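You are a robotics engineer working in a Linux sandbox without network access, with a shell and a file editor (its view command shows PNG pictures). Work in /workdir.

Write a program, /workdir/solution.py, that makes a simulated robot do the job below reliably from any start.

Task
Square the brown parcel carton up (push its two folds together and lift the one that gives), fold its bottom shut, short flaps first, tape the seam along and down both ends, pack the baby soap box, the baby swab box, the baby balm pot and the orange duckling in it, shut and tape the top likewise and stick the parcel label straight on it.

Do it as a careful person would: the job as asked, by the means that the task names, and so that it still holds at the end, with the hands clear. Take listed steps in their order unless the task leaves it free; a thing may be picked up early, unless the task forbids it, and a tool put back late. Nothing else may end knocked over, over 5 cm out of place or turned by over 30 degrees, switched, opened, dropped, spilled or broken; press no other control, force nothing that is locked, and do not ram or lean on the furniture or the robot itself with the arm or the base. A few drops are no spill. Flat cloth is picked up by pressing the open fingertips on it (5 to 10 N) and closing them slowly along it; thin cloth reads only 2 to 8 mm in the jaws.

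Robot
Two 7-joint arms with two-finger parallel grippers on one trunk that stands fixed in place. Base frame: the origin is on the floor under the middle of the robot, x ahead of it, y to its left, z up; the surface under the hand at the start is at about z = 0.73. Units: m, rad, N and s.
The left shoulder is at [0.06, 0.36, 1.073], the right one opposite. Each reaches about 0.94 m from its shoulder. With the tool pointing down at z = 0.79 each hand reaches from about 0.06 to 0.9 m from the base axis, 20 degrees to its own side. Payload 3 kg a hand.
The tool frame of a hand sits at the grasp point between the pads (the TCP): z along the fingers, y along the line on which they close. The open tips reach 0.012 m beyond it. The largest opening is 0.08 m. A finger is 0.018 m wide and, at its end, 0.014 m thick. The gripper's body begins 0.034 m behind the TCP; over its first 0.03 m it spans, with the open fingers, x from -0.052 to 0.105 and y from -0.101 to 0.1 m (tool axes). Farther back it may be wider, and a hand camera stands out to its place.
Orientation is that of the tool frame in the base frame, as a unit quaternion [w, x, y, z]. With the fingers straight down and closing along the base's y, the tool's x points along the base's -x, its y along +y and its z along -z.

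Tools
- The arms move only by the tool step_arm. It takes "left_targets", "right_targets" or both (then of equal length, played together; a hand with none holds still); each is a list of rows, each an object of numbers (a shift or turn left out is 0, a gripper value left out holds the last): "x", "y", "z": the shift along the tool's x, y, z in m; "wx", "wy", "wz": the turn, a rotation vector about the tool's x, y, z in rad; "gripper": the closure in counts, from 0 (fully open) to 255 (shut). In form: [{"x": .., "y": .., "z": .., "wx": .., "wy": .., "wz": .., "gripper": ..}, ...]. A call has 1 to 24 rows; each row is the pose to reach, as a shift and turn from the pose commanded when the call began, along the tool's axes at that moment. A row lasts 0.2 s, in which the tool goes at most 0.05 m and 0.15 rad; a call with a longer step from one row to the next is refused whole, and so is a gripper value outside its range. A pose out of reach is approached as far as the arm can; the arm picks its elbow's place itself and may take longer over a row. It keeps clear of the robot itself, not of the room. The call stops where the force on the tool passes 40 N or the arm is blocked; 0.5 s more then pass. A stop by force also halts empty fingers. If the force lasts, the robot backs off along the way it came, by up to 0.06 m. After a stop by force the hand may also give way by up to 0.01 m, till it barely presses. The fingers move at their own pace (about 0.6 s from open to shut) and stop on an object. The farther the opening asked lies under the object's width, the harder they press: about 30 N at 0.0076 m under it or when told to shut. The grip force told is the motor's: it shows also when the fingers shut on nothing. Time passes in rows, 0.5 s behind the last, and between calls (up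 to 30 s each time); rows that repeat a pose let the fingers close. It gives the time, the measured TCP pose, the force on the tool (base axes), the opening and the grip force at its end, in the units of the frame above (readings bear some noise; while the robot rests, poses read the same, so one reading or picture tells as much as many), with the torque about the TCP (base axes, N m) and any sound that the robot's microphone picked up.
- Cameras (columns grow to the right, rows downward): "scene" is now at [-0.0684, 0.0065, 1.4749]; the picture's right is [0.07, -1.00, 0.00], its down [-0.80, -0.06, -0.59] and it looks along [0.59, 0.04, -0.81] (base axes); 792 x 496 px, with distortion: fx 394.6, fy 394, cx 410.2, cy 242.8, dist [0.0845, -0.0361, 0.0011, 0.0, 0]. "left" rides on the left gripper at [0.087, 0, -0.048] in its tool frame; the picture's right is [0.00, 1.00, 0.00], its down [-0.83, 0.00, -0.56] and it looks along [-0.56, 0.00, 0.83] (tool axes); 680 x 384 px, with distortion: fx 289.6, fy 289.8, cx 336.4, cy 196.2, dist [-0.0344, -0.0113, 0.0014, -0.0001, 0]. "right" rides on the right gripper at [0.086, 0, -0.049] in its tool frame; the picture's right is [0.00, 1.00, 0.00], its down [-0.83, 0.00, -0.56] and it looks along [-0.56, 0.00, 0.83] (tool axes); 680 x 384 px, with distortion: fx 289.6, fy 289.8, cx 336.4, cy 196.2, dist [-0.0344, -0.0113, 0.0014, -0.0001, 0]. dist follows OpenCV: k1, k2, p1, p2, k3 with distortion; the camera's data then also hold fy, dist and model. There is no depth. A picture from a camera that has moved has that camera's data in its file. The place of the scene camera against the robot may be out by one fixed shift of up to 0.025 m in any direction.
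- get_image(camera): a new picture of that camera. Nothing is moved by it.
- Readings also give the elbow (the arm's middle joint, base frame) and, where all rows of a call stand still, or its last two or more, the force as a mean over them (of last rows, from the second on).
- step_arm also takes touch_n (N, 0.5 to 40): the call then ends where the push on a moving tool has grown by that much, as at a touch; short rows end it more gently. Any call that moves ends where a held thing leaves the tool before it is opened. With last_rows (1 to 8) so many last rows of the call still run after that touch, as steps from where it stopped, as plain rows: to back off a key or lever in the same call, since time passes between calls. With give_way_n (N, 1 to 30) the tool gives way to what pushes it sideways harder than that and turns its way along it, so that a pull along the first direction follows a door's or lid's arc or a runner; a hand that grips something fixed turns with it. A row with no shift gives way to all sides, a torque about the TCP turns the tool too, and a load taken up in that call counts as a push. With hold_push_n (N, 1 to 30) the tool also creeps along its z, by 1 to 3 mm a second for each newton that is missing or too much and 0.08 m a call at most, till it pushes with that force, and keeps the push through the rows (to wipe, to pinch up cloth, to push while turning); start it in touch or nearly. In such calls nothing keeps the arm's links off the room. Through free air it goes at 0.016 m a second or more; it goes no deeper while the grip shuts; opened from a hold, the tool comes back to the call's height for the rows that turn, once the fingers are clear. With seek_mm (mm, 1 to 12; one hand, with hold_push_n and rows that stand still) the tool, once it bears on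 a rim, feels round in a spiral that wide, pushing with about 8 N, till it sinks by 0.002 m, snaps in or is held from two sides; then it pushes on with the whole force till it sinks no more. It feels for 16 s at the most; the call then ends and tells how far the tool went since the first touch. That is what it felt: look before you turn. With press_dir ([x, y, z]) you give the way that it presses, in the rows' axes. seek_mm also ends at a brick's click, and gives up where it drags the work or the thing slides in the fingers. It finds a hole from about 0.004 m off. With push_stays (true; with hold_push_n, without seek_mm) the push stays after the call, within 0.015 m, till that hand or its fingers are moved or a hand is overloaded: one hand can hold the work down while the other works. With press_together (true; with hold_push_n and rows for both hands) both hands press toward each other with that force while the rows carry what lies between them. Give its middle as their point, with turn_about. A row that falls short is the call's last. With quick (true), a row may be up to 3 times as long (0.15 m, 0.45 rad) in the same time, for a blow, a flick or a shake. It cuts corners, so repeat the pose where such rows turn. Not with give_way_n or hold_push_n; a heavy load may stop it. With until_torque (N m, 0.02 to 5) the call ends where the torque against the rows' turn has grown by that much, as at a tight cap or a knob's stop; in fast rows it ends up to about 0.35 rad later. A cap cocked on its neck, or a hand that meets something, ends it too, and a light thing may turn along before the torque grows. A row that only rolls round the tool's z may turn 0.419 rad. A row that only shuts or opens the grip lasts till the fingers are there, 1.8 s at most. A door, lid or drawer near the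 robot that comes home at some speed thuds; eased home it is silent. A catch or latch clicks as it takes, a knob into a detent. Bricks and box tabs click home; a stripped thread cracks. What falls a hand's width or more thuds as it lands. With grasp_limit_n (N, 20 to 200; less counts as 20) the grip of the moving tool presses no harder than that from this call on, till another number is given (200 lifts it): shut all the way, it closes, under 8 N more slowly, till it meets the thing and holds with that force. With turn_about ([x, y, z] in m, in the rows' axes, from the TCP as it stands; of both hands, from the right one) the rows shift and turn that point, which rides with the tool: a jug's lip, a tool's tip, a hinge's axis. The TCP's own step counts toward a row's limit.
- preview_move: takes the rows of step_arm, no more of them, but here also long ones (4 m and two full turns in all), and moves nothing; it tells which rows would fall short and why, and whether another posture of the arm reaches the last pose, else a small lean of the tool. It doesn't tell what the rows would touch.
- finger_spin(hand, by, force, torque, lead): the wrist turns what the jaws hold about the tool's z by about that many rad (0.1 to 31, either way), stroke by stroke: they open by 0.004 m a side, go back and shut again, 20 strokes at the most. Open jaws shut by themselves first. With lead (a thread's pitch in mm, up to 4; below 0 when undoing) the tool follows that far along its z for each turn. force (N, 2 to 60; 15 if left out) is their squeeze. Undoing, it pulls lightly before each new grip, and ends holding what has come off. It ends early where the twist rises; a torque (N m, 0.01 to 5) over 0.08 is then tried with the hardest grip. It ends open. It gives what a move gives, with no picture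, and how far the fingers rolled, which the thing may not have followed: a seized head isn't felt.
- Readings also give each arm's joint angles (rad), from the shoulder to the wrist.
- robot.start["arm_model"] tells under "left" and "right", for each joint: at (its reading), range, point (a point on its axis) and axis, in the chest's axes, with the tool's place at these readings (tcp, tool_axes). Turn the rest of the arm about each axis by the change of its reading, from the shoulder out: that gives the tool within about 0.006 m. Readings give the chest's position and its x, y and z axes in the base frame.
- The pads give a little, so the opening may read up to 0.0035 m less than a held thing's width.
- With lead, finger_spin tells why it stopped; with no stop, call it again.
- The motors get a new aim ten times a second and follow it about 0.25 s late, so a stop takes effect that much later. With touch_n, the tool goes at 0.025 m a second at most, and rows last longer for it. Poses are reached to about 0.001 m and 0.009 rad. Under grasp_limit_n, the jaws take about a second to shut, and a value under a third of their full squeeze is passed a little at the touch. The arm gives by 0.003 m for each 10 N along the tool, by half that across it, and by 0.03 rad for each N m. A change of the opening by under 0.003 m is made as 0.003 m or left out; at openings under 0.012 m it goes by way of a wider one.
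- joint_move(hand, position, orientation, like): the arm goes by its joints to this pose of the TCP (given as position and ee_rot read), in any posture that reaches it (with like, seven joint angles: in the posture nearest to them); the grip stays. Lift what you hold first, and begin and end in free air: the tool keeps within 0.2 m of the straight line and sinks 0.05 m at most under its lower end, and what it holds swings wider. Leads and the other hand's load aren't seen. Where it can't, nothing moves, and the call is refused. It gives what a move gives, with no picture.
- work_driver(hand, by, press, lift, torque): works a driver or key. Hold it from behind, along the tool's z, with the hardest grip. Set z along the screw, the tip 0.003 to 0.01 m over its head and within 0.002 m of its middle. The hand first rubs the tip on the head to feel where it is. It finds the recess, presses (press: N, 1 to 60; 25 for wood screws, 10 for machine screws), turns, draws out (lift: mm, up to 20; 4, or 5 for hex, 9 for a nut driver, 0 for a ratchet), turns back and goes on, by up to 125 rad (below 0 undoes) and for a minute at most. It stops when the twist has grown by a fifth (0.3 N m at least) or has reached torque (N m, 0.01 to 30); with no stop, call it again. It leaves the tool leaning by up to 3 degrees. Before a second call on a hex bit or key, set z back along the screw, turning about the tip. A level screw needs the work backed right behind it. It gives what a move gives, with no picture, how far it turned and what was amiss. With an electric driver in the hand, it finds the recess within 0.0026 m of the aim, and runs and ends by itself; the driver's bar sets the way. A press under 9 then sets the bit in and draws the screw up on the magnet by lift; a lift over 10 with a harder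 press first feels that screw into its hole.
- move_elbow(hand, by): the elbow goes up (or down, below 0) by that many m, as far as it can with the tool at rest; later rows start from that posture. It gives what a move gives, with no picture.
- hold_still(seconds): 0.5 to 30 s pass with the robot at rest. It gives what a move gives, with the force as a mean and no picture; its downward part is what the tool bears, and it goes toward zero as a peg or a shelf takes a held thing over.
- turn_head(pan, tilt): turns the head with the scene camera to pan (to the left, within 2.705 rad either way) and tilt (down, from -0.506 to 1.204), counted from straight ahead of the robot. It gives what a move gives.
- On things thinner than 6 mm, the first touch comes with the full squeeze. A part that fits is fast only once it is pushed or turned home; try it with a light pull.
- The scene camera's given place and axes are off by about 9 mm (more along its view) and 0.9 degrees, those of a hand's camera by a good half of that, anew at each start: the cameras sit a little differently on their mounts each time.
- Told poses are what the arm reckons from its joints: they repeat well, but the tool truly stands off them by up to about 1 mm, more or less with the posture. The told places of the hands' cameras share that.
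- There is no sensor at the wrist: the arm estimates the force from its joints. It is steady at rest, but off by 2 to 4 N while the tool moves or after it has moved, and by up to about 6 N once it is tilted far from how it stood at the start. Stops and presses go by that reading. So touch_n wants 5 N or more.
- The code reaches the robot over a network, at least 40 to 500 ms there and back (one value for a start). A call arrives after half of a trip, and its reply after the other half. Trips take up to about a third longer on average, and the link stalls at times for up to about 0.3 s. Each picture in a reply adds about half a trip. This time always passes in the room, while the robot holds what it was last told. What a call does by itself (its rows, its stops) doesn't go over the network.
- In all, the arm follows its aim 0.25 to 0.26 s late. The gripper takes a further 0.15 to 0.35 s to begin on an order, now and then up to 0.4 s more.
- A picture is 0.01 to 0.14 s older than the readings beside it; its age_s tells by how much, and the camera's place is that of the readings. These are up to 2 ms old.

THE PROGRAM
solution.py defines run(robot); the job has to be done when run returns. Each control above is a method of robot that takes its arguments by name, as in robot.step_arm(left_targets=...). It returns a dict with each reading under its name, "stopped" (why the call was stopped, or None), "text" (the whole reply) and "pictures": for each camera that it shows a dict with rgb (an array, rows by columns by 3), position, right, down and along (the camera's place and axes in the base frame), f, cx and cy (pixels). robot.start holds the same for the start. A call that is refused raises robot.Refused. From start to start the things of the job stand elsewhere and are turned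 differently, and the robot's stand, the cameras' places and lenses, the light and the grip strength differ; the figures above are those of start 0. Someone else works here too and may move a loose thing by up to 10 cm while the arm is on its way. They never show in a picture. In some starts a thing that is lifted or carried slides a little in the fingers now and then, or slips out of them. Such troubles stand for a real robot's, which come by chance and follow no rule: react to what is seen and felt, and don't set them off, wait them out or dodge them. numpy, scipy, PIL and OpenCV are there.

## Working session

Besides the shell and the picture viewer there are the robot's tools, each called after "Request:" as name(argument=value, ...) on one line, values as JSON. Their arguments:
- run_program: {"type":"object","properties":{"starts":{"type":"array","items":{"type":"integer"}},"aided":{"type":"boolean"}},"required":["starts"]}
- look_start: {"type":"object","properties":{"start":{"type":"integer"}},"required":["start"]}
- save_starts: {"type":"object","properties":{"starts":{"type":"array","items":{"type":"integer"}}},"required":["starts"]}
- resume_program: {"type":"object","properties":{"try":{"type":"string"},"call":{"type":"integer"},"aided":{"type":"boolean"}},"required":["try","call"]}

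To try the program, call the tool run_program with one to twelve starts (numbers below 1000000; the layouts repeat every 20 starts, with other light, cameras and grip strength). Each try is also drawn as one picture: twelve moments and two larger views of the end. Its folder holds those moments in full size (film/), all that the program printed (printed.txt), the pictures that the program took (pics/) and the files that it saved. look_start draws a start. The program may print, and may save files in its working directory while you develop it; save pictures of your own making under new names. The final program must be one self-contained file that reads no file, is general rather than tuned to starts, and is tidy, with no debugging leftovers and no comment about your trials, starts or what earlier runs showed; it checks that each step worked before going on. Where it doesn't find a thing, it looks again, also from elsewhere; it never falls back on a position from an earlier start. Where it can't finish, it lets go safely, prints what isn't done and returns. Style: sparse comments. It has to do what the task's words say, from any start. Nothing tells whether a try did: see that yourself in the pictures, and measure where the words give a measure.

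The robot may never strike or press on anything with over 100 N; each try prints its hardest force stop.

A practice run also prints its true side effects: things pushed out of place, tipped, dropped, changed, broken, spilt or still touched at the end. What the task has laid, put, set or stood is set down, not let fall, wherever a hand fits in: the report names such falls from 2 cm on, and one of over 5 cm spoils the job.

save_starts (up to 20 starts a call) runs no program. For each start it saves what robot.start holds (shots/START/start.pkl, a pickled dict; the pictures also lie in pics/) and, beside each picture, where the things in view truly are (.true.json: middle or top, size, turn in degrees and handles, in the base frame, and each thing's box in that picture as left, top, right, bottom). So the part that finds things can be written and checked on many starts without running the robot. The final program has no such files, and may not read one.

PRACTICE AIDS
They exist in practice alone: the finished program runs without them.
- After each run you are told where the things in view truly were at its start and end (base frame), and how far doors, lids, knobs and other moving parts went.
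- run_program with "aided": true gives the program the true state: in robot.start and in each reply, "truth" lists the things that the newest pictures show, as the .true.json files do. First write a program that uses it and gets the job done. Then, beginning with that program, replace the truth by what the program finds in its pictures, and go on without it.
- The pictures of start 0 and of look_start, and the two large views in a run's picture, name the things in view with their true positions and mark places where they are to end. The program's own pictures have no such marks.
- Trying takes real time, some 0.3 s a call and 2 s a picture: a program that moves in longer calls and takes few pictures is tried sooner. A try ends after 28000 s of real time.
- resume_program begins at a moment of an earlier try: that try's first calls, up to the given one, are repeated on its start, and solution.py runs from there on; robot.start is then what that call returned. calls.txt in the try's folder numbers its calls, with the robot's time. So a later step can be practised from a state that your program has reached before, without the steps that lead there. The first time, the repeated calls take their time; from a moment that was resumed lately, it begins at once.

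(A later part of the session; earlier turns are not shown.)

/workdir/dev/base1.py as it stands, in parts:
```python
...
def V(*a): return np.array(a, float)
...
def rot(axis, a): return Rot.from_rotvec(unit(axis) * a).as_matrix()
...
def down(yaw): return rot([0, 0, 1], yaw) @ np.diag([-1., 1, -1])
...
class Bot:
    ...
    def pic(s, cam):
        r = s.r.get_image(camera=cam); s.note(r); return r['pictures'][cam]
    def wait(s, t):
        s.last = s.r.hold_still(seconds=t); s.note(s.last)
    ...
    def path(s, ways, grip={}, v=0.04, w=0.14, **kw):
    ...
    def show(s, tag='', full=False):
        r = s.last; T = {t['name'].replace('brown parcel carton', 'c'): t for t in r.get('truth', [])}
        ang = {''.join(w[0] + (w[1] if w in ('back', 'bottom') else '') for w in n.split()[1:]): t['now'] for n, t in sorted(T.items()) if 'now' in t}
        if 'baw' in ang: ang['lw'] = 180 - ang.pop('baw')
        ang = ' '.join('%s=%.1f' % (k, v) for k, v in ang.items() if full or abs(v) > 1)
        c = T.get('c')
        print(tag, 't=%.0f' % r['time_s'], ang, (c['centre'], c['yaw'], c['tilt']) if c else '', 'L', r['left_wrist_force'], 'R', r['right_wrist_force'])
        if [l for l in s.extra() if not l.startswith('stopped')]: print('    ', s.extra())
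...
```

```bash
cd /workdir; ls; ls dev runs | head -100; cat dev/base1.py
```

```text
dev
pics
runs
shots
solution.py
start0
dev:
base0.py
base1.py
e1.py
e2.py
e3.py
e4.py
e5.py
e6.py
e7.py
e8.py
gun.py
kin.py
lay.py
m.sh
mont.py
sq.py
vz.py

runs:
002_start5
003_start5
004_start5
005_start5
006_start5
007_start5
008_start19
009_start19
010_start19
011_start19
012_start19
013_start19
014_start19
015_start19
016_start19
017_start19
018_start19
019_start19
020_start19
021_start19
022_start19
023_start19
024_start19
025_start19
import time
import numpy as np
import cv2
from scipy.spatial.transform import Rotation as Rot, Slerp
np.set_printoptions(precision=4, suppress=True, linewidth=200)
D = np.pi / 180
def V(*a): return np.array(a, float)
X, Y, Z = np.eye(3)
def unit(v):
    v = np.asarray(v, float); return v / np.linalg.norm(v)
def q2R(q): return Rot.from_quat([q[1], q[2], q[3], q[0]]).as_matrix()
def R2q(R):
    x, y, z, w = Rot.from_matrix(R).as_quat(); return [float(w), float(x), float(y), float(z)]
def rot(axis, a): return Rot.from_rotvec(unit(axis) * a).as_matrix()
def frame(z, x):
    z = unit(z); x = unit(np.asarray(x, float) - z * np.dot(x, z)); return np.column_stack([x, np.cross(z, x), z])
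def down(yaw): return rot([0, 0, 1], yaw) @ np.diag([-1., 1, -1])
def campose(eye, target, up=(0,0,1)):
    a = unit(np.asarray(target)-eye)
    d = unit(np.asarray(up,float) - a*np.dot(up,a))
    r = np.cross(d, a)
    C = np.column_stack([r,d,a])
    Ct = np.column_stack([[0,1,0],unit([-0.83,0,-0.56]),unit([-0.56,0,0.83])])
    R = C@Ct.T
    return np.asarray(eye)-R@V(0.087,0,-0.048), R

class Bot:
    def __init__(s, robot):
        s.r = robot; s.last = robot.start
        if 'left_position' not in s.last: s.last = robot.hold_still(seconds=0.5)
        s.cmd = {h: s.pose(h) for h in ('left', 'right')}
        s.T = {}
        s.note(robot.start)
    def note(s, r):
        for t in r.get('truth', []): s.T[t['name'].replace('brown parcel carton', 'c')] = t
    def pose(s, h): return np.array(s.last[h + '_position']), q2R(s.last[h + '_ee_rot'])
    def pic(s, cam):
        r = s.r.get_image(camera=cam); s.note(r); return r['pictures'][cam]
    def wait(s, t):
        s.last = s.r.hold_still(seconds=t); s.note(s.last)
    def jm(s, h, p, R, like=None):
        kw = dict(like=list(like)) if like is not None else {}
        s.last = s.r.joint_move(hand=h, position=[float(x) for x in p], orientation=R2q(R), **kw)
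        s.cmd[h] = (np.array(p, float), R)
        return s.last
    def move(s, h, p=None, R=None, grip=None, **kw):
        p0, R0 = s.cmd[h]
        return s.path({h: [(p0 if p is None else p, R0 if R is None else R)]}, {h: grip}, **kw)
    def grip(s, h, g, n=1, **kw):
        s.last = s.r.step_arm(**{h + '_targets': [{'gripper': g}] * n}, **kw); s.note(s.last); return s.last
    def path(s, ways, grip={}, v=0.04, w=0.14, **kw):
        hs = list(ways); rows = {h: [] for h in hs}; prev = dict(s.cmd)
        for k in range(len(ways[hs[0]])):
            d = {h: (np.asarray(ways[h][k][0]) - prev[h][0], Rot.from_matrix(prev[h][1].T @ ways[h][k][1]).as_rotvec()) for h in hs}
            n = int(max(1, *[np.ceil(max(np.linalg.norm(a) / v, np.linalg.norm(b) / w) - 1e-6) for a, b in d.values()]))
            for h in hs:
                rows[h] += [(prev[h][0] + d[h][0] * i / n, prev[h][1] @ Rot.from_rotvec(d[h][1] * i / n).as_matrix()) for i in range(1, n + 1)]
                prev[h] = rows[h][-1]
        for a in range(0, len(rows[hs[0]]), 24):
            args = {}
            for h in hs:
                p0, R0 = s.cmd[h]; out = []
                for p, R in rows[h][a:a + 24]:
                    r = dict(zip(('x', 'y', 'z', 'wx', 'wy', 'wz'), map(float, np.r_[R0.T @ (p - p0), Rot.from_matrix(R0.T @ R).as_rotvec()])))
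                    if grip.get(h) is not None: r['gripper'] = grip[h]
                    out.append(r)
                args[h + '_targets'] = out
            s.last = s.r.step_arm(**args, **kw); s.note(s.last)
            for h in hs:
                s.cmd[h] = s.pose(h) if s.last['stopped'] or 'hold_push_n' in kw else rows[h][a:a + 24][-1]
                e = np.linalg.norm(s.pose(h)[0] - s.cmd[h][0])
                if e > 0.005 + 0.0005 * np.linalg.norm(s.last[h + "_wrist_force"]):
                    print('  !short', h, round(e, 3), s.last[h + '_joint angles'], s.extra())
                    if np.linalg.norm(s.last[h + '_wrist_force']) < 7: s.cmd[h] = s.pose(h)
            if s.last['stopped']:
                print('  stop:', s.last['stopped'][:70]); break
            if 'out of reach' in s.last['text']:
                for h in hs: s.cmd[h] = s.pose(h)
                break
        return s.last
    def extra(s):
        return [l for l in s.last['text'].split('\n') if not l.startswith(('left_','right_','chest','head','time_s','left joints allow','right joints allow','stops so far'))]
    def show(s, tag='', full=False):
        r = s.last; T = {t['name'].replace('brown parcel carton', 'c'): t for t in r.get('truth', [])}
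        ang = {''.join(w[0] + (w[1] if w in ('back', 'bottom') else '') for w in n.split()[1:]): t['now'] for n, t in sorted(T.items()) if 'now' in t}
        if 'baw' in ang: ang['lw'] = 180 - ang.pop('baw')
        ang = ' '.join('%s=%.1f' % (k, v) for k, v in ang.items() if full or abs(v) > 1)
        c = T.get('c')
        print(tag, 't=%.0f' % r['time_s'], ang, (c['centre'], c['yaw'], c['tilt']) if c else '', 'L', r['left_wrist_force'], 'R', r['right_wrist_force'])
        if [l for l in s.extra() if not l.startswith('stopped')]: print('    ', s.extra())
    def ang(s, n):
        T = {t['name'].replace('brown parcel carton', 'c'): t for t in s.last.get('truth', [])}
        if n == 'wall':
            return T['c left wall']['now'] if 'c left wall' in T else 180 - T['c back wall']['now']
        return T['c ' + n]['now']
```

```bash
cd /workdir; cat dev/sq.py dev/e8.py dev/gun.py dev/e5.py dev/kin.py dev/m.sh dev/mont.py; tail -5 runs/025_start19/calls.txt
```

```text
def cen(b,pr=True):
    b.pic('scene'); b.wait(0.5)
    T={t['name'].replace('brown parcel carton','c'):t for t in b.last['truth']}
    if pr: print({k[2:]:(v['centre'],v.get('now')) for k,v in T.items() if k=='c' or k.endswith('wall')}, T.get('c',{}).get('yaw'),T.get('c',{}).get('tilt'))
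    return T
def square(b,x0,y,dy=0.06):
    xf=x0+0.36
    RL=down(0); RR=down(0)@rot(Y,-8*D)
    b.path({'left':[(V(x0-0.03,y,0.9),RL)],'right':[(V(xf+0.02,y,0.9),RR)]},{'left':255,'right':255})
    b.pic('scene')
    zl=0.7428; zr=0.7445
    b.path({'left':[(V(x0-0.025,y,zl),RL),(V(x0-0.012,y,zl),RL)],'right':[(V(xf+0.025,y,zr),RR),(V(xf+0.012,y,zr),RR)]},v=0.03)
    b.path({'right':[(V(xf-0.001,y,zr),RR)],'left':[(V(x0+0.001,y,zl),RL)]},v=0.003); b.show('sq')
    def at(a,sq):
        a=a*D
        return V(xf+0.009-sq-0.15*(1-np.cos(a)),y,zr+0.15*(np.sin(a)-np.sin(2*D))-0.008*np.sin(a)),RR
    b.path({'right':[at(a,0.010) for a in (5,10,15)]},v=0.004); b.show('a15')
    y+=dy
    b.path({'right':[at(15,0.008)],'left':[(V(x0-0.001,y,zl),RL)]},v=0.01)
    b.path({'right':[at(30,0.002)],'left':[(V(x0-0.008,y,zl),RL)]},v=0.005)
    b.path({'right':[at(a,0.001) for a in range(35,51,5)]},v=0.01); b.show(50)
    b.path({'right':[at(a,-0.002) for a in range(40,9,-10)]},v=0.01)
    b.path({'right':[(b.cmd['right'][0]+V(0.02,0,0.0),RR),(b.cmd['right'][0]+V(0.02,0,0.1),RR),(V(0.55,y-0.25,1.0),down(0))],
            'left':[(V(x0-0.02,y,zl),RL),(V(x0-0.03,y,0.9),RL),(V(0.45,0.3,1.05),down(0))]},{'left':255})
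    b.move('right',None,down(90*D),grip=0)
def RX(a): return rot(X,a*D)@down(180*D)
def standup(b,r=0.05,H=0.085):
    T=cen(b); c=V(*T['c back wall']['centre'])
    edge=V(c[0]-0.105+r,c[1]-0.1305,0.73); a=45; R=RX(a); zt=R[:,2]; up=-R[:,1]
    L=edge+V(0,0.021,0.018); p=L+0.04*up-0.012*zt
    b.path({'right':[(p+V(0,-0.06,0.1),R),(p+V(0,-0.05,0),R),(p,R)]})
    b.move('right',p+V(0,-0.014,0.02),grip=128,v=0.005)
    b.move('right',p+V(0,-0.028,0.05),grip=255,v=0.005); b.show('pinch'); print(b.last['right_opening'])
    b.move('right',p+V(0,-0.028,0.25),v=0.02)
    Dp=V(0.56,0.0,0.73+H+0.243)
    def at(th):
        u=rot(Z,-th*D)@X; return Dp+r*u,down((180-th)*D)
    RL=down(-90*D)@rot(Y,-45*D)
    post=Dp+V(-0.12,0.0035+0.014,-0.068)
    b.path({'right':[at(15)],'left':[(post+V(0,0.05,0),RL)]},v=0.02,w=0.07);  print(b.last['right_opening'])
    b.move('left',post,v=0.01)
    for t0,t1 in ((20,60),(65,90),(95,120),(125,135),(140,145)):
        b.path({'right':[at(t) for t in range(t0,t1+1,5)]},w=0.09); b.show(t1); print(b.last['right_opening'],b.last['right_wrist_torque'])
    cen(b); b.wait(3)
    b.path({'right':[at(t) for t in range(140,74,-5)]},w=0.09); b.show('back')
    b.move('left',V(0.45,0.3,1.05),down(0)); cen(b)
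    q=V(0.55-0.105+r,-0.12+0.075,Dp[2])
    b.move('right',q,down(180*D)); b.move('right',q-V(0,0,H-0.01),v=0.02); b.move('right',q-V(0,0,H+0.02),v=0.005,touch_n=5); b.show('down'); print(b.pose('right')[0])
    b.grip('right',0,3); b.move('right',q+V(0,0,0.0)); b.move('right',q+V(0,-0.35,0.0)); cen(b); b.show('free',True)
def run(robot):
    b = Bot(robot); C=V(0.549,-0.123,0.9165)
    def pinch(s,a,ph=0,r=0.055):
        R=rot(X,-s*a*D); Q=rot(Z,ph*D)
        return C+Q@(V(0,s*0.076,0)+R@V(0,0,r)),Q@R@down(0)
    def both(a,ph=0): return {'left':[pinch(1,x,ph) for x in a],'right':[pinch(-1,x,ph) for x in a]}
    P={h:[(pinch(s,35)[0]+V(0,-s*0.02,0.09),pinch(s,35)[1]),(pinch(s,35)[0]+V(0,-s*0.02,0.005),pinch(s,35)[1])] for h,s in(('left',1),('right',-1))}
    b.move('right',None,down(70*D))
    b.path(P,{'left':0,'right':0}); b.pic('scene')
    b.path(both([35]),{'left':255,'right':255},v=0.003)
    b.path(both([50,65,80,65,50,40]),w=0.1); b.show('bent')
    ph=-40
    b.path({h:[pinch(s,40,p) for p in range(-5,ph-1,-5)] for h,s in(('left',1),('right',-1))},w=0.08); b.show('turned')
    b.path(both([40,40,40],ph),{'left':100,'right':100})
    b.path(both([40],ph),{'left':100,'right':100})
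    Q=rot(Z,ph*D)
    b.path({h:[(b.cmd[h][0]-b.cmd[h][1][:,2]*0.08,b.cmd[h][1])] for h in b.cmd}); cen(b); b.show('free')
    def tip(s,a,r=0.052,up=0,out=0):
        a=a*D; d=r*np.sin(a)+(0.009 if a>np.pi/2 else -0.009*np.cos(a)**0.5)-out
        R=(down(0) if s<0 else down(np.pi))@rot(Y,-12*D)
        return C+Q@V(s*(0.105-d),0,-0.004+r*np.cos(a)+0.012+0.003+up),Q@R
    H=(('left',-1),('right',1))
    b.path({'left':[(b.cmd['left'][0]+V(-0.1,0.05,0.03),down(ph*D))],'right':[(b.cmd['right'][0]+V(0.1,-0.05,0.03),down(50*D))]})
    b.path({h:[tip(s,0,up=0.08,out=0.02),tip(s,0,out=0.02)] for h,s in H},{'left':255,'right':255}); b.pic('scene');b.pic('left'); b.pic('right')
    for A in ((15,30,45),(60,75),(85,95),(105,115),(125,135)):
        b.path({h:[tip(s,a) for a in A] for h,s in H},v=0.008); b.show(A[-1])
    b.path({h:[tip(s,135,up=0.08),tip(s,135,up=0.16,out=0.1)] for h,s in H},v=0.02); b.pic('scene'); b.wait(0.5); b.show('up')
GRIP=V(-0.181,0.033,0); GT=10*D
RGT=np.diag([-1.,1,-1])@rot(Y,-GT)
def gunpose(roller, tilt, yaw=0):
    h=V(-np.sin(tilt),0,np.cos(tilt)); zg=-Y; xg=-h
    Rg=rot(Z,yaw)@np.column_stack([xg,np.cross(zg,xg),zg])
    return np.asarray(roller)+Rg@GRIP, Rg@RGT
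def truth(b,name):
    l=[t for t in b.last['truth'] if t['name'].endswith(name)]
    return l[0] if l else None
def run(robot):
    b = Bot(robot)
    c=V(0.467,-0.401,0.759); yaw=-7*D; Rg=rot(Z,yaw)
    roller=c+Rg@V(0.141,-0.05,0)
    p=roller+Rg@GRIP; R=Rg@RGT
    b.move('right',p+V(0,0,0.12),R)
    b.move('right',p,R,v=0.03)
    b.grip('right',255,2); print(b.last['right_opening'],b.last['right_grip_force'])
    b.move('right',p+V(0,0,0.15),R,v=0.01)
    b.move('right',*gunpose(V(0.60,-0.112,0.85),0*D),v=0.02,w=0.07); b.wait(0.5);print(b.last['right_wrist_force'],b.last['right_wrist_torque'],b.last['right_opening'],b.last['right_joint angles'])
    b.move('left',*campose(V(0.62,0.14,0.90),V(0.62,-0.11,0.79)))
    b.pic('left');  b.wait(0.5); print(truth(b,'gun'))
    def sh(t): print(t,b.last['right_wrist_force'],b.last['right_wrist_torque'],b.last['right_opening'],b.last['right_position'],b.extra(), truth(b,'back wall')['centre'],truth(b,'gun')['centre'])
    b.move('right',*gunpose(V(0.72,-0.112,0.78),0*D),v=0.02); sh('near')
    for z in (0.76,0.756,0.753,0.750,0.747,0.744):
        b.move('right',*gunpose(V(0.72,-0.112,z),0*D),v=0.02); sh(z)
        if b.last['right_wrist_force'][2]>6: break
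    b.pic('left')
    for x in (0.71,0.70,0.68,0.66,0.63):
        b.move('right',*gunpose(V(x,-0.112,z),0*D),v=0.005); sh(x)
    b.pic('left'); b.pic('scene')
import pickle,numpy as np
exec(open('/workdir/dev/base1.py').read().split('class Bot')[0])
S=pickle.load(open('/workdir/shots/19/start.pkl','rb')); M=S['arm_model']; CH=V(0,0,1.0729)
def skew(a): return np.array([[0,-a[2],a[1]],[a[2],0,-a[0]],[-a[1],a[0],0]])
class Arm:
    def __init__(s,h):
        m=M[h]; s.h=h; s.at=V(*m['at']); s.ax=[unit(a) for a in m['axis']]; s.pt=[V(*p)+CH for p in m['point']]
        s.lo,s.hi=np.array(m['range']).T; s.tcp=V(*m['tcp'])+CH; s.R=np.array(m['tool_axes']).T
        s.K=[skew(a) for a in s.ax]; s.K2=[k@k for k in s.K]
    def fk(s,q):
        R=np.eye(3); t=np.zeros(3); A=[];P=[]
        for i in range(7):
            A.append(R@s.ax[i]); P.append(R@s.pt[i]+t); d=q[i]-s.at[i]
            r=np.eye(3)+np.sin(d)*s.K[i]+(1-np.cos(d))*s.K2[i]
            t=t+R@(s.pt[i]-r@s.pt[i]); R=R@r
        return R@s.tcp+t,R@s.R,np.array(A),np.array(P)
    def ik(s,p,R,q=None,it=60,q0=None):
        q=s.at.copy() if q is None else q.copy()
        mid=V(0,0,0,2.0,0,1.2,-0.8)
        for k in range(it):
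            t,r,A,P=s.fk(q)
            e=np.r_[p-t,Rot.from_matrix(R@r.T).as_rotvec()*0.3]
            J=np.r_[np.cross(A,t-P).T,A.T*0.3]
            Ji=J.T@np.linalg.inv(J@J.T+1e-4*np.eye(6))
            g=-(q-mid)*V(0.3,0.1,1,0,0.15,0,0)*0.1
            g+=0.5*(np.maximum(0,s.lo+0.35-q)-np.maximum(0,q-s.hi+0.35))
            dq=Ji@e+(np.eye(7)-Ji@J)@g*(k<it-8)
            dq*=min(1,0.3/np.abs(dq).max()); q=np.clip(q+dq,s.lo,s.hi)
        t,r,A,P=s.fk(q)
        err=np.linalg.norm(p-t)+0.1*np.linalg.norm(Rot.from_matrix(R@r.T).as_rotvec())
        return q,err,min((q-s.lo).min(),(s.hi-q).min()),P
ARM={h:Arm(h) for h in('left','right')}
def chk(h,poses,pr=True,tag=''):
    a=ARM[h]; q=a.at; out=[]
    p0,R0,_,_=a.fk(q)
    for p,R in poses:
        rv=Rot.from_matrix(R0.T@R).as_rotvec(); n=int(np.linalg.norm(rv)/0.5)+1
        for i in range(1,n+1):
            q,e,m,P=a.ik(p0+(p-p0)*i/n,R0@Rot.from_rotvec(rv*i/n).as_matrix(),q,40 if i==n else 12)
        p0,R0=p,R; out.append((e,m,q,P))
        if pr: print(tag,h[0],p.round(3),'err %.3f marg %.2f'%(e,m),q.round(2),'elb',P[3].round(2),'wr',P[4].round(2))
    return out
if __name__=='__main__':
    print(ARM['left'].fk(V(2.217,1.023,-0.935,2.297,-0.529,0.056,1.998))[3])
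    print(ARM['left'].fk(V(1.742,0.763,-0.672,2.22,-0.733,0.12,1.97))[3])
    chk('left',[(V(0.38,-0.112,0.747),down(0)@rot(Y,-33*D))])
    chk('left',[(V(0.38,-0.112,0.747),down(-60*D)@rot(Y,-5*D))])
    chk('right',[(V(0.38,-0.112,0.747),down(0)@rot(Y,-33*D))])
#!/bin/bash
# m.sh cols scale [first last]: montage of latest run's pictures
R=$(ls -d /workdir/runs/* | tail -1)
F=$(ls $R/pics/*.png | grep -v '/000_' | sed -n "${3:-1},${4:-99}p" | sed -e 's/\(left\|right\).png/\1.png:r/')
python3 /workdir/dev/mont.py /tmp/a.png $1 $2 $F
import sys,cv2,numpy as np
# mont.py out cols scale [rot] files...
out=sys.argv[1]; cols=int(sys.argv[2]); sc=float(sys.argv[3]); fs=sys.argv[4:]
ims=[]
for f in fs:
    r=f.endswith(':r'); f=f[:-2] if r else f
    im=cv2.imread(f)
    if r: im=im[::-1,::-1].copy()
    im=cv2.resize(im,None,fx=sc,fy=sc,interpolation=cv2.INTER_CUBIC if sc>1 else cv2.INTER_AREA)
    cv2.putText(im,f.split('/')[-1][:-4],(4,14),0,0.5,(0,255,255),1)
    ims.append(im)
H=max(i.shape[0] for i in ims);W=max(i.shape[1] for i in ims)
rows=(len(ims)+cols-1)//cols
G=np.zeros((rows*H,cols*W,3),np.uint8)
for k,i in enumerate(ims): G[k//cols*H:k//cols*H+i.shape[0],k%cols*W:k%cols*W+i.shape[1]]=i
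cv2.imwrite(out,G)
60 129.4 s step_arm
61 131.0 s step_arm
62 133.9 s step_arm
63 134.2 s get_image
64 135.7 s hold_still
```

View /workdir/start0/pics/000_scene.png

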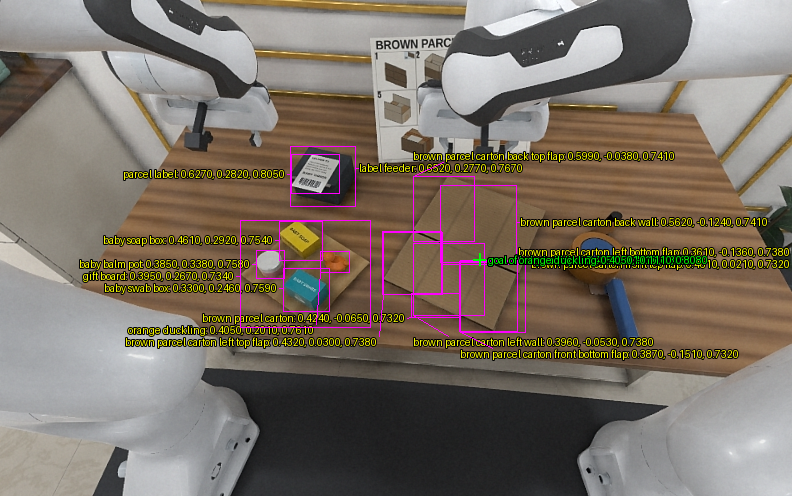

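```bash
cd /workdir; ls runs/025_start19 runs/025_start19/pics runs/025_start19/film; cat runs/025_start19/printed.txt | tail -30; cat shots/0/pics/000_scene.true.json | head -c 6000
```

```text
runs/025_start19:
calls.txt
film
film.png
pics
printed.txt
solution.py

runs/025_start19/film:
00_87s.png
01_92s.png
02_96s.png
03_103s.png
04_109s.png
05_112s.png
06_112s.png
07_120s.png
08_121s.png
09_128s.png
10_134s.png
11_136s.png

runs/025_start19/pics:
059_scene.json
059_scene.png
068_scene.json
068_scene.png
073_scene.json
073_scene.png
074_left.json
074_left.png
075_right.json
075_right.png
083_scene.json
083_scene.png
bent t=102 babof=-41.2 fbof=-40.6 lw=86.5 rw=86.5 ([0.543, -0.2, 0.863], 0.0, 90) L [0.9, -6.5, -4.4] R [1.7, 2.9, 2.8]
turned t=107 babof=-40.7 fbof=-40.6 lw=86.7 rw=86.7 ([0.496, -0.179, 0.863], -40.0, 90) L [-0.2, -4.7, -4.1] R [5.1, 3.7, 3.2]
{'': ([0.495, -0.18, 0.861], None), 'back wall': ([0.6, -0.068, 0.861], 93.3), 'right wall': ([0.629, -0.193, 0.861], 86.7), 'left wall': ([0.465, -0.055, 0.861], 86.7)} -40.0 90
free t=113 babof=-36.6 fbof=-36.9 lw=86.7 rw=86.7 ([0.495, -0.18, 0.861], -40.0, 90) L [1.6, -2.0, -3.1] R [2.1, 1.7, 3.2]
45 t=124 babof=-36.6 fbof=-36.8 lbof=46.5 ltf=-1.3 lw=87.4 rbof=45.4 rw=87.4 ([0.498, -0.181, 0.861], -39.0, 90) L [-1.3, 1.2, -1.2] R [4.6, -4.3, 3.7]
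75 t=126 babof=-36.6 fbof=-36.8 lbof=74.0 ltf=-1.3 lw=87.9 rbof=73.0 rw=87.9 ([0.498, -0.181, 0.861], -39.0, 90) L [-0.3, 2.4, -1.3] R [2.8, -4.4, 6.0]
95 t=128 babof=-36.6 fbof=-36.8 lbof=93.4 ltf=-1.3 lw=87.8 rbof=94.7 rw=87.8 ([0.498, -0.181, 0.861], -39.0, 90) L [0.3, -2.3, 1.2] R [2.7, -3.3, 5.3]
115 t=129 babof=-40.5 fbof=-40.9 lbof=110.9 ltf=-1.3 lw=87.8 rbof=112.3 rw=87.8 ([0.498, -0.181, 0.861], -39.0, 90) L [1.5, -4.6, 2.5] R [-1.5, -0.5, 8.5]
135 t=131 babof=-61.6 batf=1.3 fbof=-59.0 lbof=126.7 ltf=-1.3 lw=87.8 rbof=126.6 rw=87.8 ([0.499, -0.181, 0.861], -39.0, 90) L [3.4, -5.0, 6.0] R [-6.8, 3.3, 16.9]
up t=136 babof=-36.6 batf=1.2 fbof=-36.9 lbof=65.4 ltf=-1.3 lw=88.2 rbof=65.3 rw=88.2 ([0.499, -0.181, 0.861], -39.0, 90) L [-0.1, -0.9, -1.0] R [0.4, -1.5, 2.1]
{"time_s": 0.0, "things": [{"name": "brown parcel carton", "centre": [0.424, -0.065, 0.732], "size": [0.21, 0.111, 0.004], "yaw": -23.0, "tilt": 0, "foot_top_z": [0.73, 0.733], "box": [411, 293, 460, 317]}, {"name": "baby soap box", "centre": [0.461, 0.292, 0.754], "size": [0.08, 0.052, 0.032], "yaw": -127.0, "tilt": 0, "foot_top_z": [0.738, 0.77], "box": [279, 221, 322, 260]}, {"name": "brown parcel carton inside", "top": [0.405, -0.111, 0.808], "size": [0.198, 0.138], "yaw": -23.0}, {"name": "baby swab box", "centre": [0.33, 0.246, 0.759], "size": [0.074, 0.048, 0.042], "yaw": -117.0, "tilt": 0, "foot_top_z": [0.738, 0.78], "box": [283, 268, 329, 311]}, {"name": "baby balm pot", "centre": [0.385, 0.338, 0.758], "size": [0.051, 0.051, 0.04], "yaw": 149.0, "tilt": 0, "foot_top_z": [0.738, 0.778], "box": [256, 250, 284, 278]}, {"name": "orange duckling", "centre": [0.405, 0.201, 0.761], "size": [0.051, 0.04, 0.047], "yaw": 79.0, "tilt": 0, "foot_top_z": [0.738, 0.785], "box": [320, 251, 349, 272]}, {"name":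 "parcel label", "centre": [0.627, 0.282, 0.805], "size": [0.076, 0.114, 0.0], "yaw": -103.0, "tilt": 0, "foot_top_z": [0.804, 0.806], "box": [291, 154, 339, 193]}, {"name": "label feeder", "centre": [0.652, 0.277, 0.767], "size": [0.12, 0.118, 0.075], "yaw": -103.0, "tilt": 0, "foot_top_z": [0.73, 0.805], "box": [290, 146, 355, 206]}, {"name": "brown parcel carton left wall", "centre": [0.396, -0.053, 0.738], "moves": "turns", "axis": [-0.39, -0.92, 0.0], "pivot": [0.465, -0.083, 0.739], "now": 2.0, "shut_open": [90.0, 0.0], "box": [413, 243, 484, 315]}, {"name": "brown parcel carton back wall", "centre": [0.562, -0.124, 0.741], "moves": "turns", "axis": [-0.39, -0.92, 0.0], "pivot": [0.658, -0.165, 0.739], "now": 178.0, "shut_open": [90.0, 0.0], "box": [440, 185, 516, 262]}, {"name": "gift board", "centre": [0.395, 0.267, 0.734], "size": [0.19, 0.21, 0.008], "yaw": 149.0, "tilt": 0, "foot_top_z": [0.73, 0.738], "box": [240, 220, 370, 327]}, {"name": "brown parcel carton left top flap", "centre": [0.432, 0.03, 0.738], "handles": [[0.443, 0.057, 0.738]], "moves": "turns", "axis": [-0.92, 0.39, -0.03], "pivot": [0.417, -0.006, 0.738], "now": 0.0, "shut_open": [90.0, 0.0], "box": [383, 232, 442, 294]}, {"name": "brown parcel carton front top flap", "centre": [0.461, 0.021, 0.732], "handles": [[0.473, 0.049, 0.732]], "moves": "turns", "axis": [0.92, -0.39, 0.0], "pivot": [0.446, -0.014, 0.732], "now": 0.0, "shut_open": [90.0, 0.0], "box": [382, 231, 441, 294]}, {"name": "brown parcel carton back top flap", "centre": [0.599, -0.038, 0.741], "handles": [[0.61, -0.01, 0.741]], "moves": "turns", "axis": [-0.92, 0.39, 0.0], "pivot": [0.584, -0.073, 0.741], "now": 0.0, "shut_open": [90.0, 0.0], "box": [413, 176, 474, 241]}, {"name": "brown parcel carton left bottom flap", "centre":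 [0.361, -0.136, 0.738], "handles": [[0.371, -0.173, 0.739]], "moves": "turns", "axis": [0.92, -0.39, 0.03], "pivot": [0.376, -0.101, 0.738], "now": 0.0, "shut_open": [90.0, 0.0], "box": [459, 261, 517, 331]}, {"name": "brown parcel carton front bottom flap", "centre": [0.387, -0.151, 0.732], "handles": [[0.344, -0.165, 0.732]], "moves": "turns", "axis": [-0.92, 0.39, 0.0], "pivot": [0.402, -0.116, 0.732], "now": 0.0, "shut_open": [90.0, 0.0], "box": [460, 260, 525, 332]}]}
```

View /workdir/runs/025_start19/film.png

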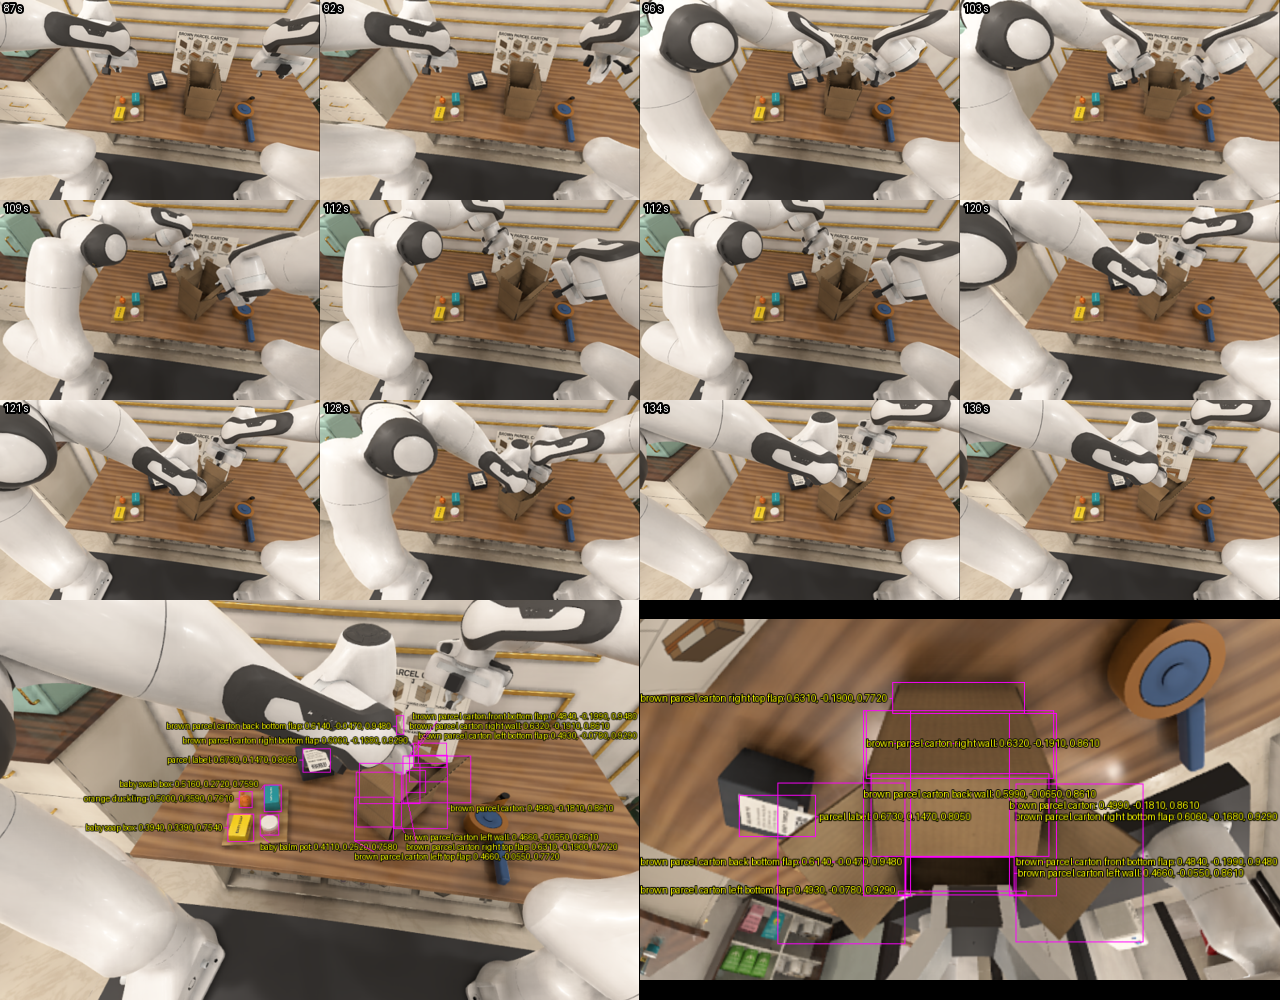

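```bash
cd /workdir; ls pics | head -50; ls runs/*/pics | head -80
```

```text
runs/002_start5/pics:
000_left.json
000_left.png
000_right.json
000_right.png
000_scene.json
000_scene.png

runs/003_start5/pics:
000_left.json
000_left.png
000_right.json
000_right.png
000_scene.json
000_scene.png
003_right.json
003_right.png
006_right.json
006_right.png
008_right.json
008_right.png
010_right.json
010_right.png
013_right.json
013_right.png
015_right.json
015_right.png
018_right.json
018_right.png
020_left.json
020_left.png
023_left.json
023_left.png
025_left.json
025_left.png
026_scene.json
026_scene.png

runs/004_start5/pics:
000_left.json
000_left.png
000_right.json
000_right.png
000_scene.json
000_scene.png
002_right.json
002_right.png
004_right.json
004_right.png
007_right.json
007_right.png
009_right.json
009_right.png
012_right.json
012_right.png
014_right.json
014_right.png
021_right.json
021_right.png
024_right.json
024_right.png

runs/005_start5/pics:
000_left.json
000_left.png
000_right.json
000_right.png
000_scene.json
000_scene.png
004_scene.json
004_scene.png
015_scene.json
015_scene.png
019_scene.json
019_scene.png

runs/006_start5/pics:
000_left.json
000_left.png
000_right.json
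```

```bash
cd /workdir; python3 dev/mont.py /tmp/a.png 2 1 runs/004_start5/pics/00[2479]_right.png runs/004_start5/pics/01[24]_right.png runs/004_start5/pics/02[14]_right.png
```

```text
(no output)
```

View /tmp/a.png

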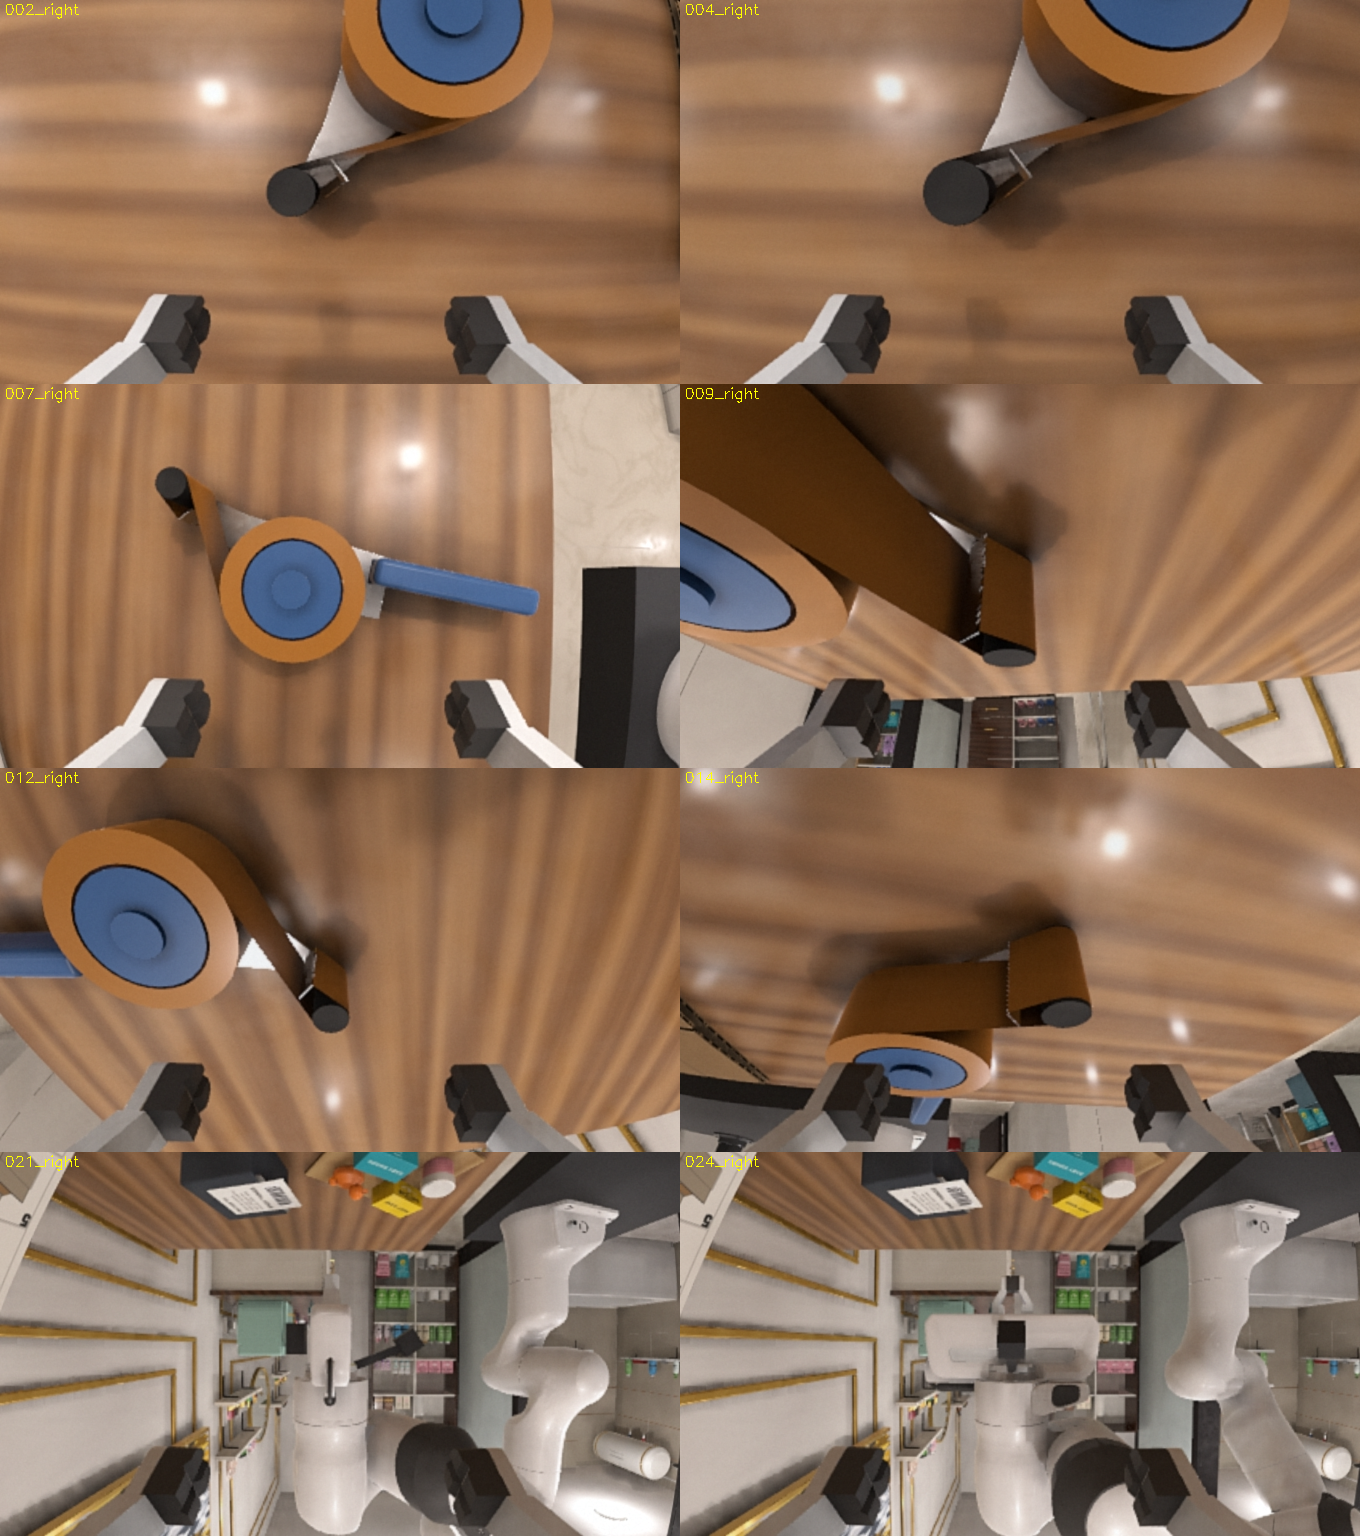

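```bash
cd /workdir; cat > dev/e9.py <<'E'
def run(robot):
    b = Bot(robot); C=V(0.549,-0.123,0.9165); Q=rot(Z,-39*D)
    def tip(s,a,r=0.05,up=0,out=0,lean=20):
        a=a*D
        R=(down(-90*D) if s>0 else down(90*D))@rot(Y,-lean*D)
        tp=V(s*0.035,s*(0.076-r*np.sin(a)+0.011*np.cos(a)+out),r*np.cos(a)+0.004*np.sin(a)+up)
        return C+Q@(tp-R[:,2]*0.012),Q@R
    H=(('left',1),('right',-1))
    b.path({'left':[(V(0.45,0.15,1.12),down(-80*D))],'right':[(V(0.6,-0.33,1.12),down(90*D))]})
    b.path({h:[tip(s,-37,up=0.12,out=0.02),tip(s,-37,out=0.02)] for h,s in H},{'left':255,'right':255}); b.pic('scene');b.pic('left'); b.pic('right')
    for A in ((-30,-15,0),(10,20),(30,40),(50,60),(70,80),(85,90)):
        b.path({h:[tip(s,a) for a in A] for h,s in H},v=0.008); b.show(A[-1])
    b.pic('scene');b.pic('left'); b.pic('right')
    b.path({h:[tip(s,90,up=0.1,out=0.03)] for h,s in H},v=0.02); b.pic('scene'); b.wait(0.5); b.show('up')
E
cat dev/base1.py dev/sq.py dev/e9.py > solution.py
```

```text
(no output)
```

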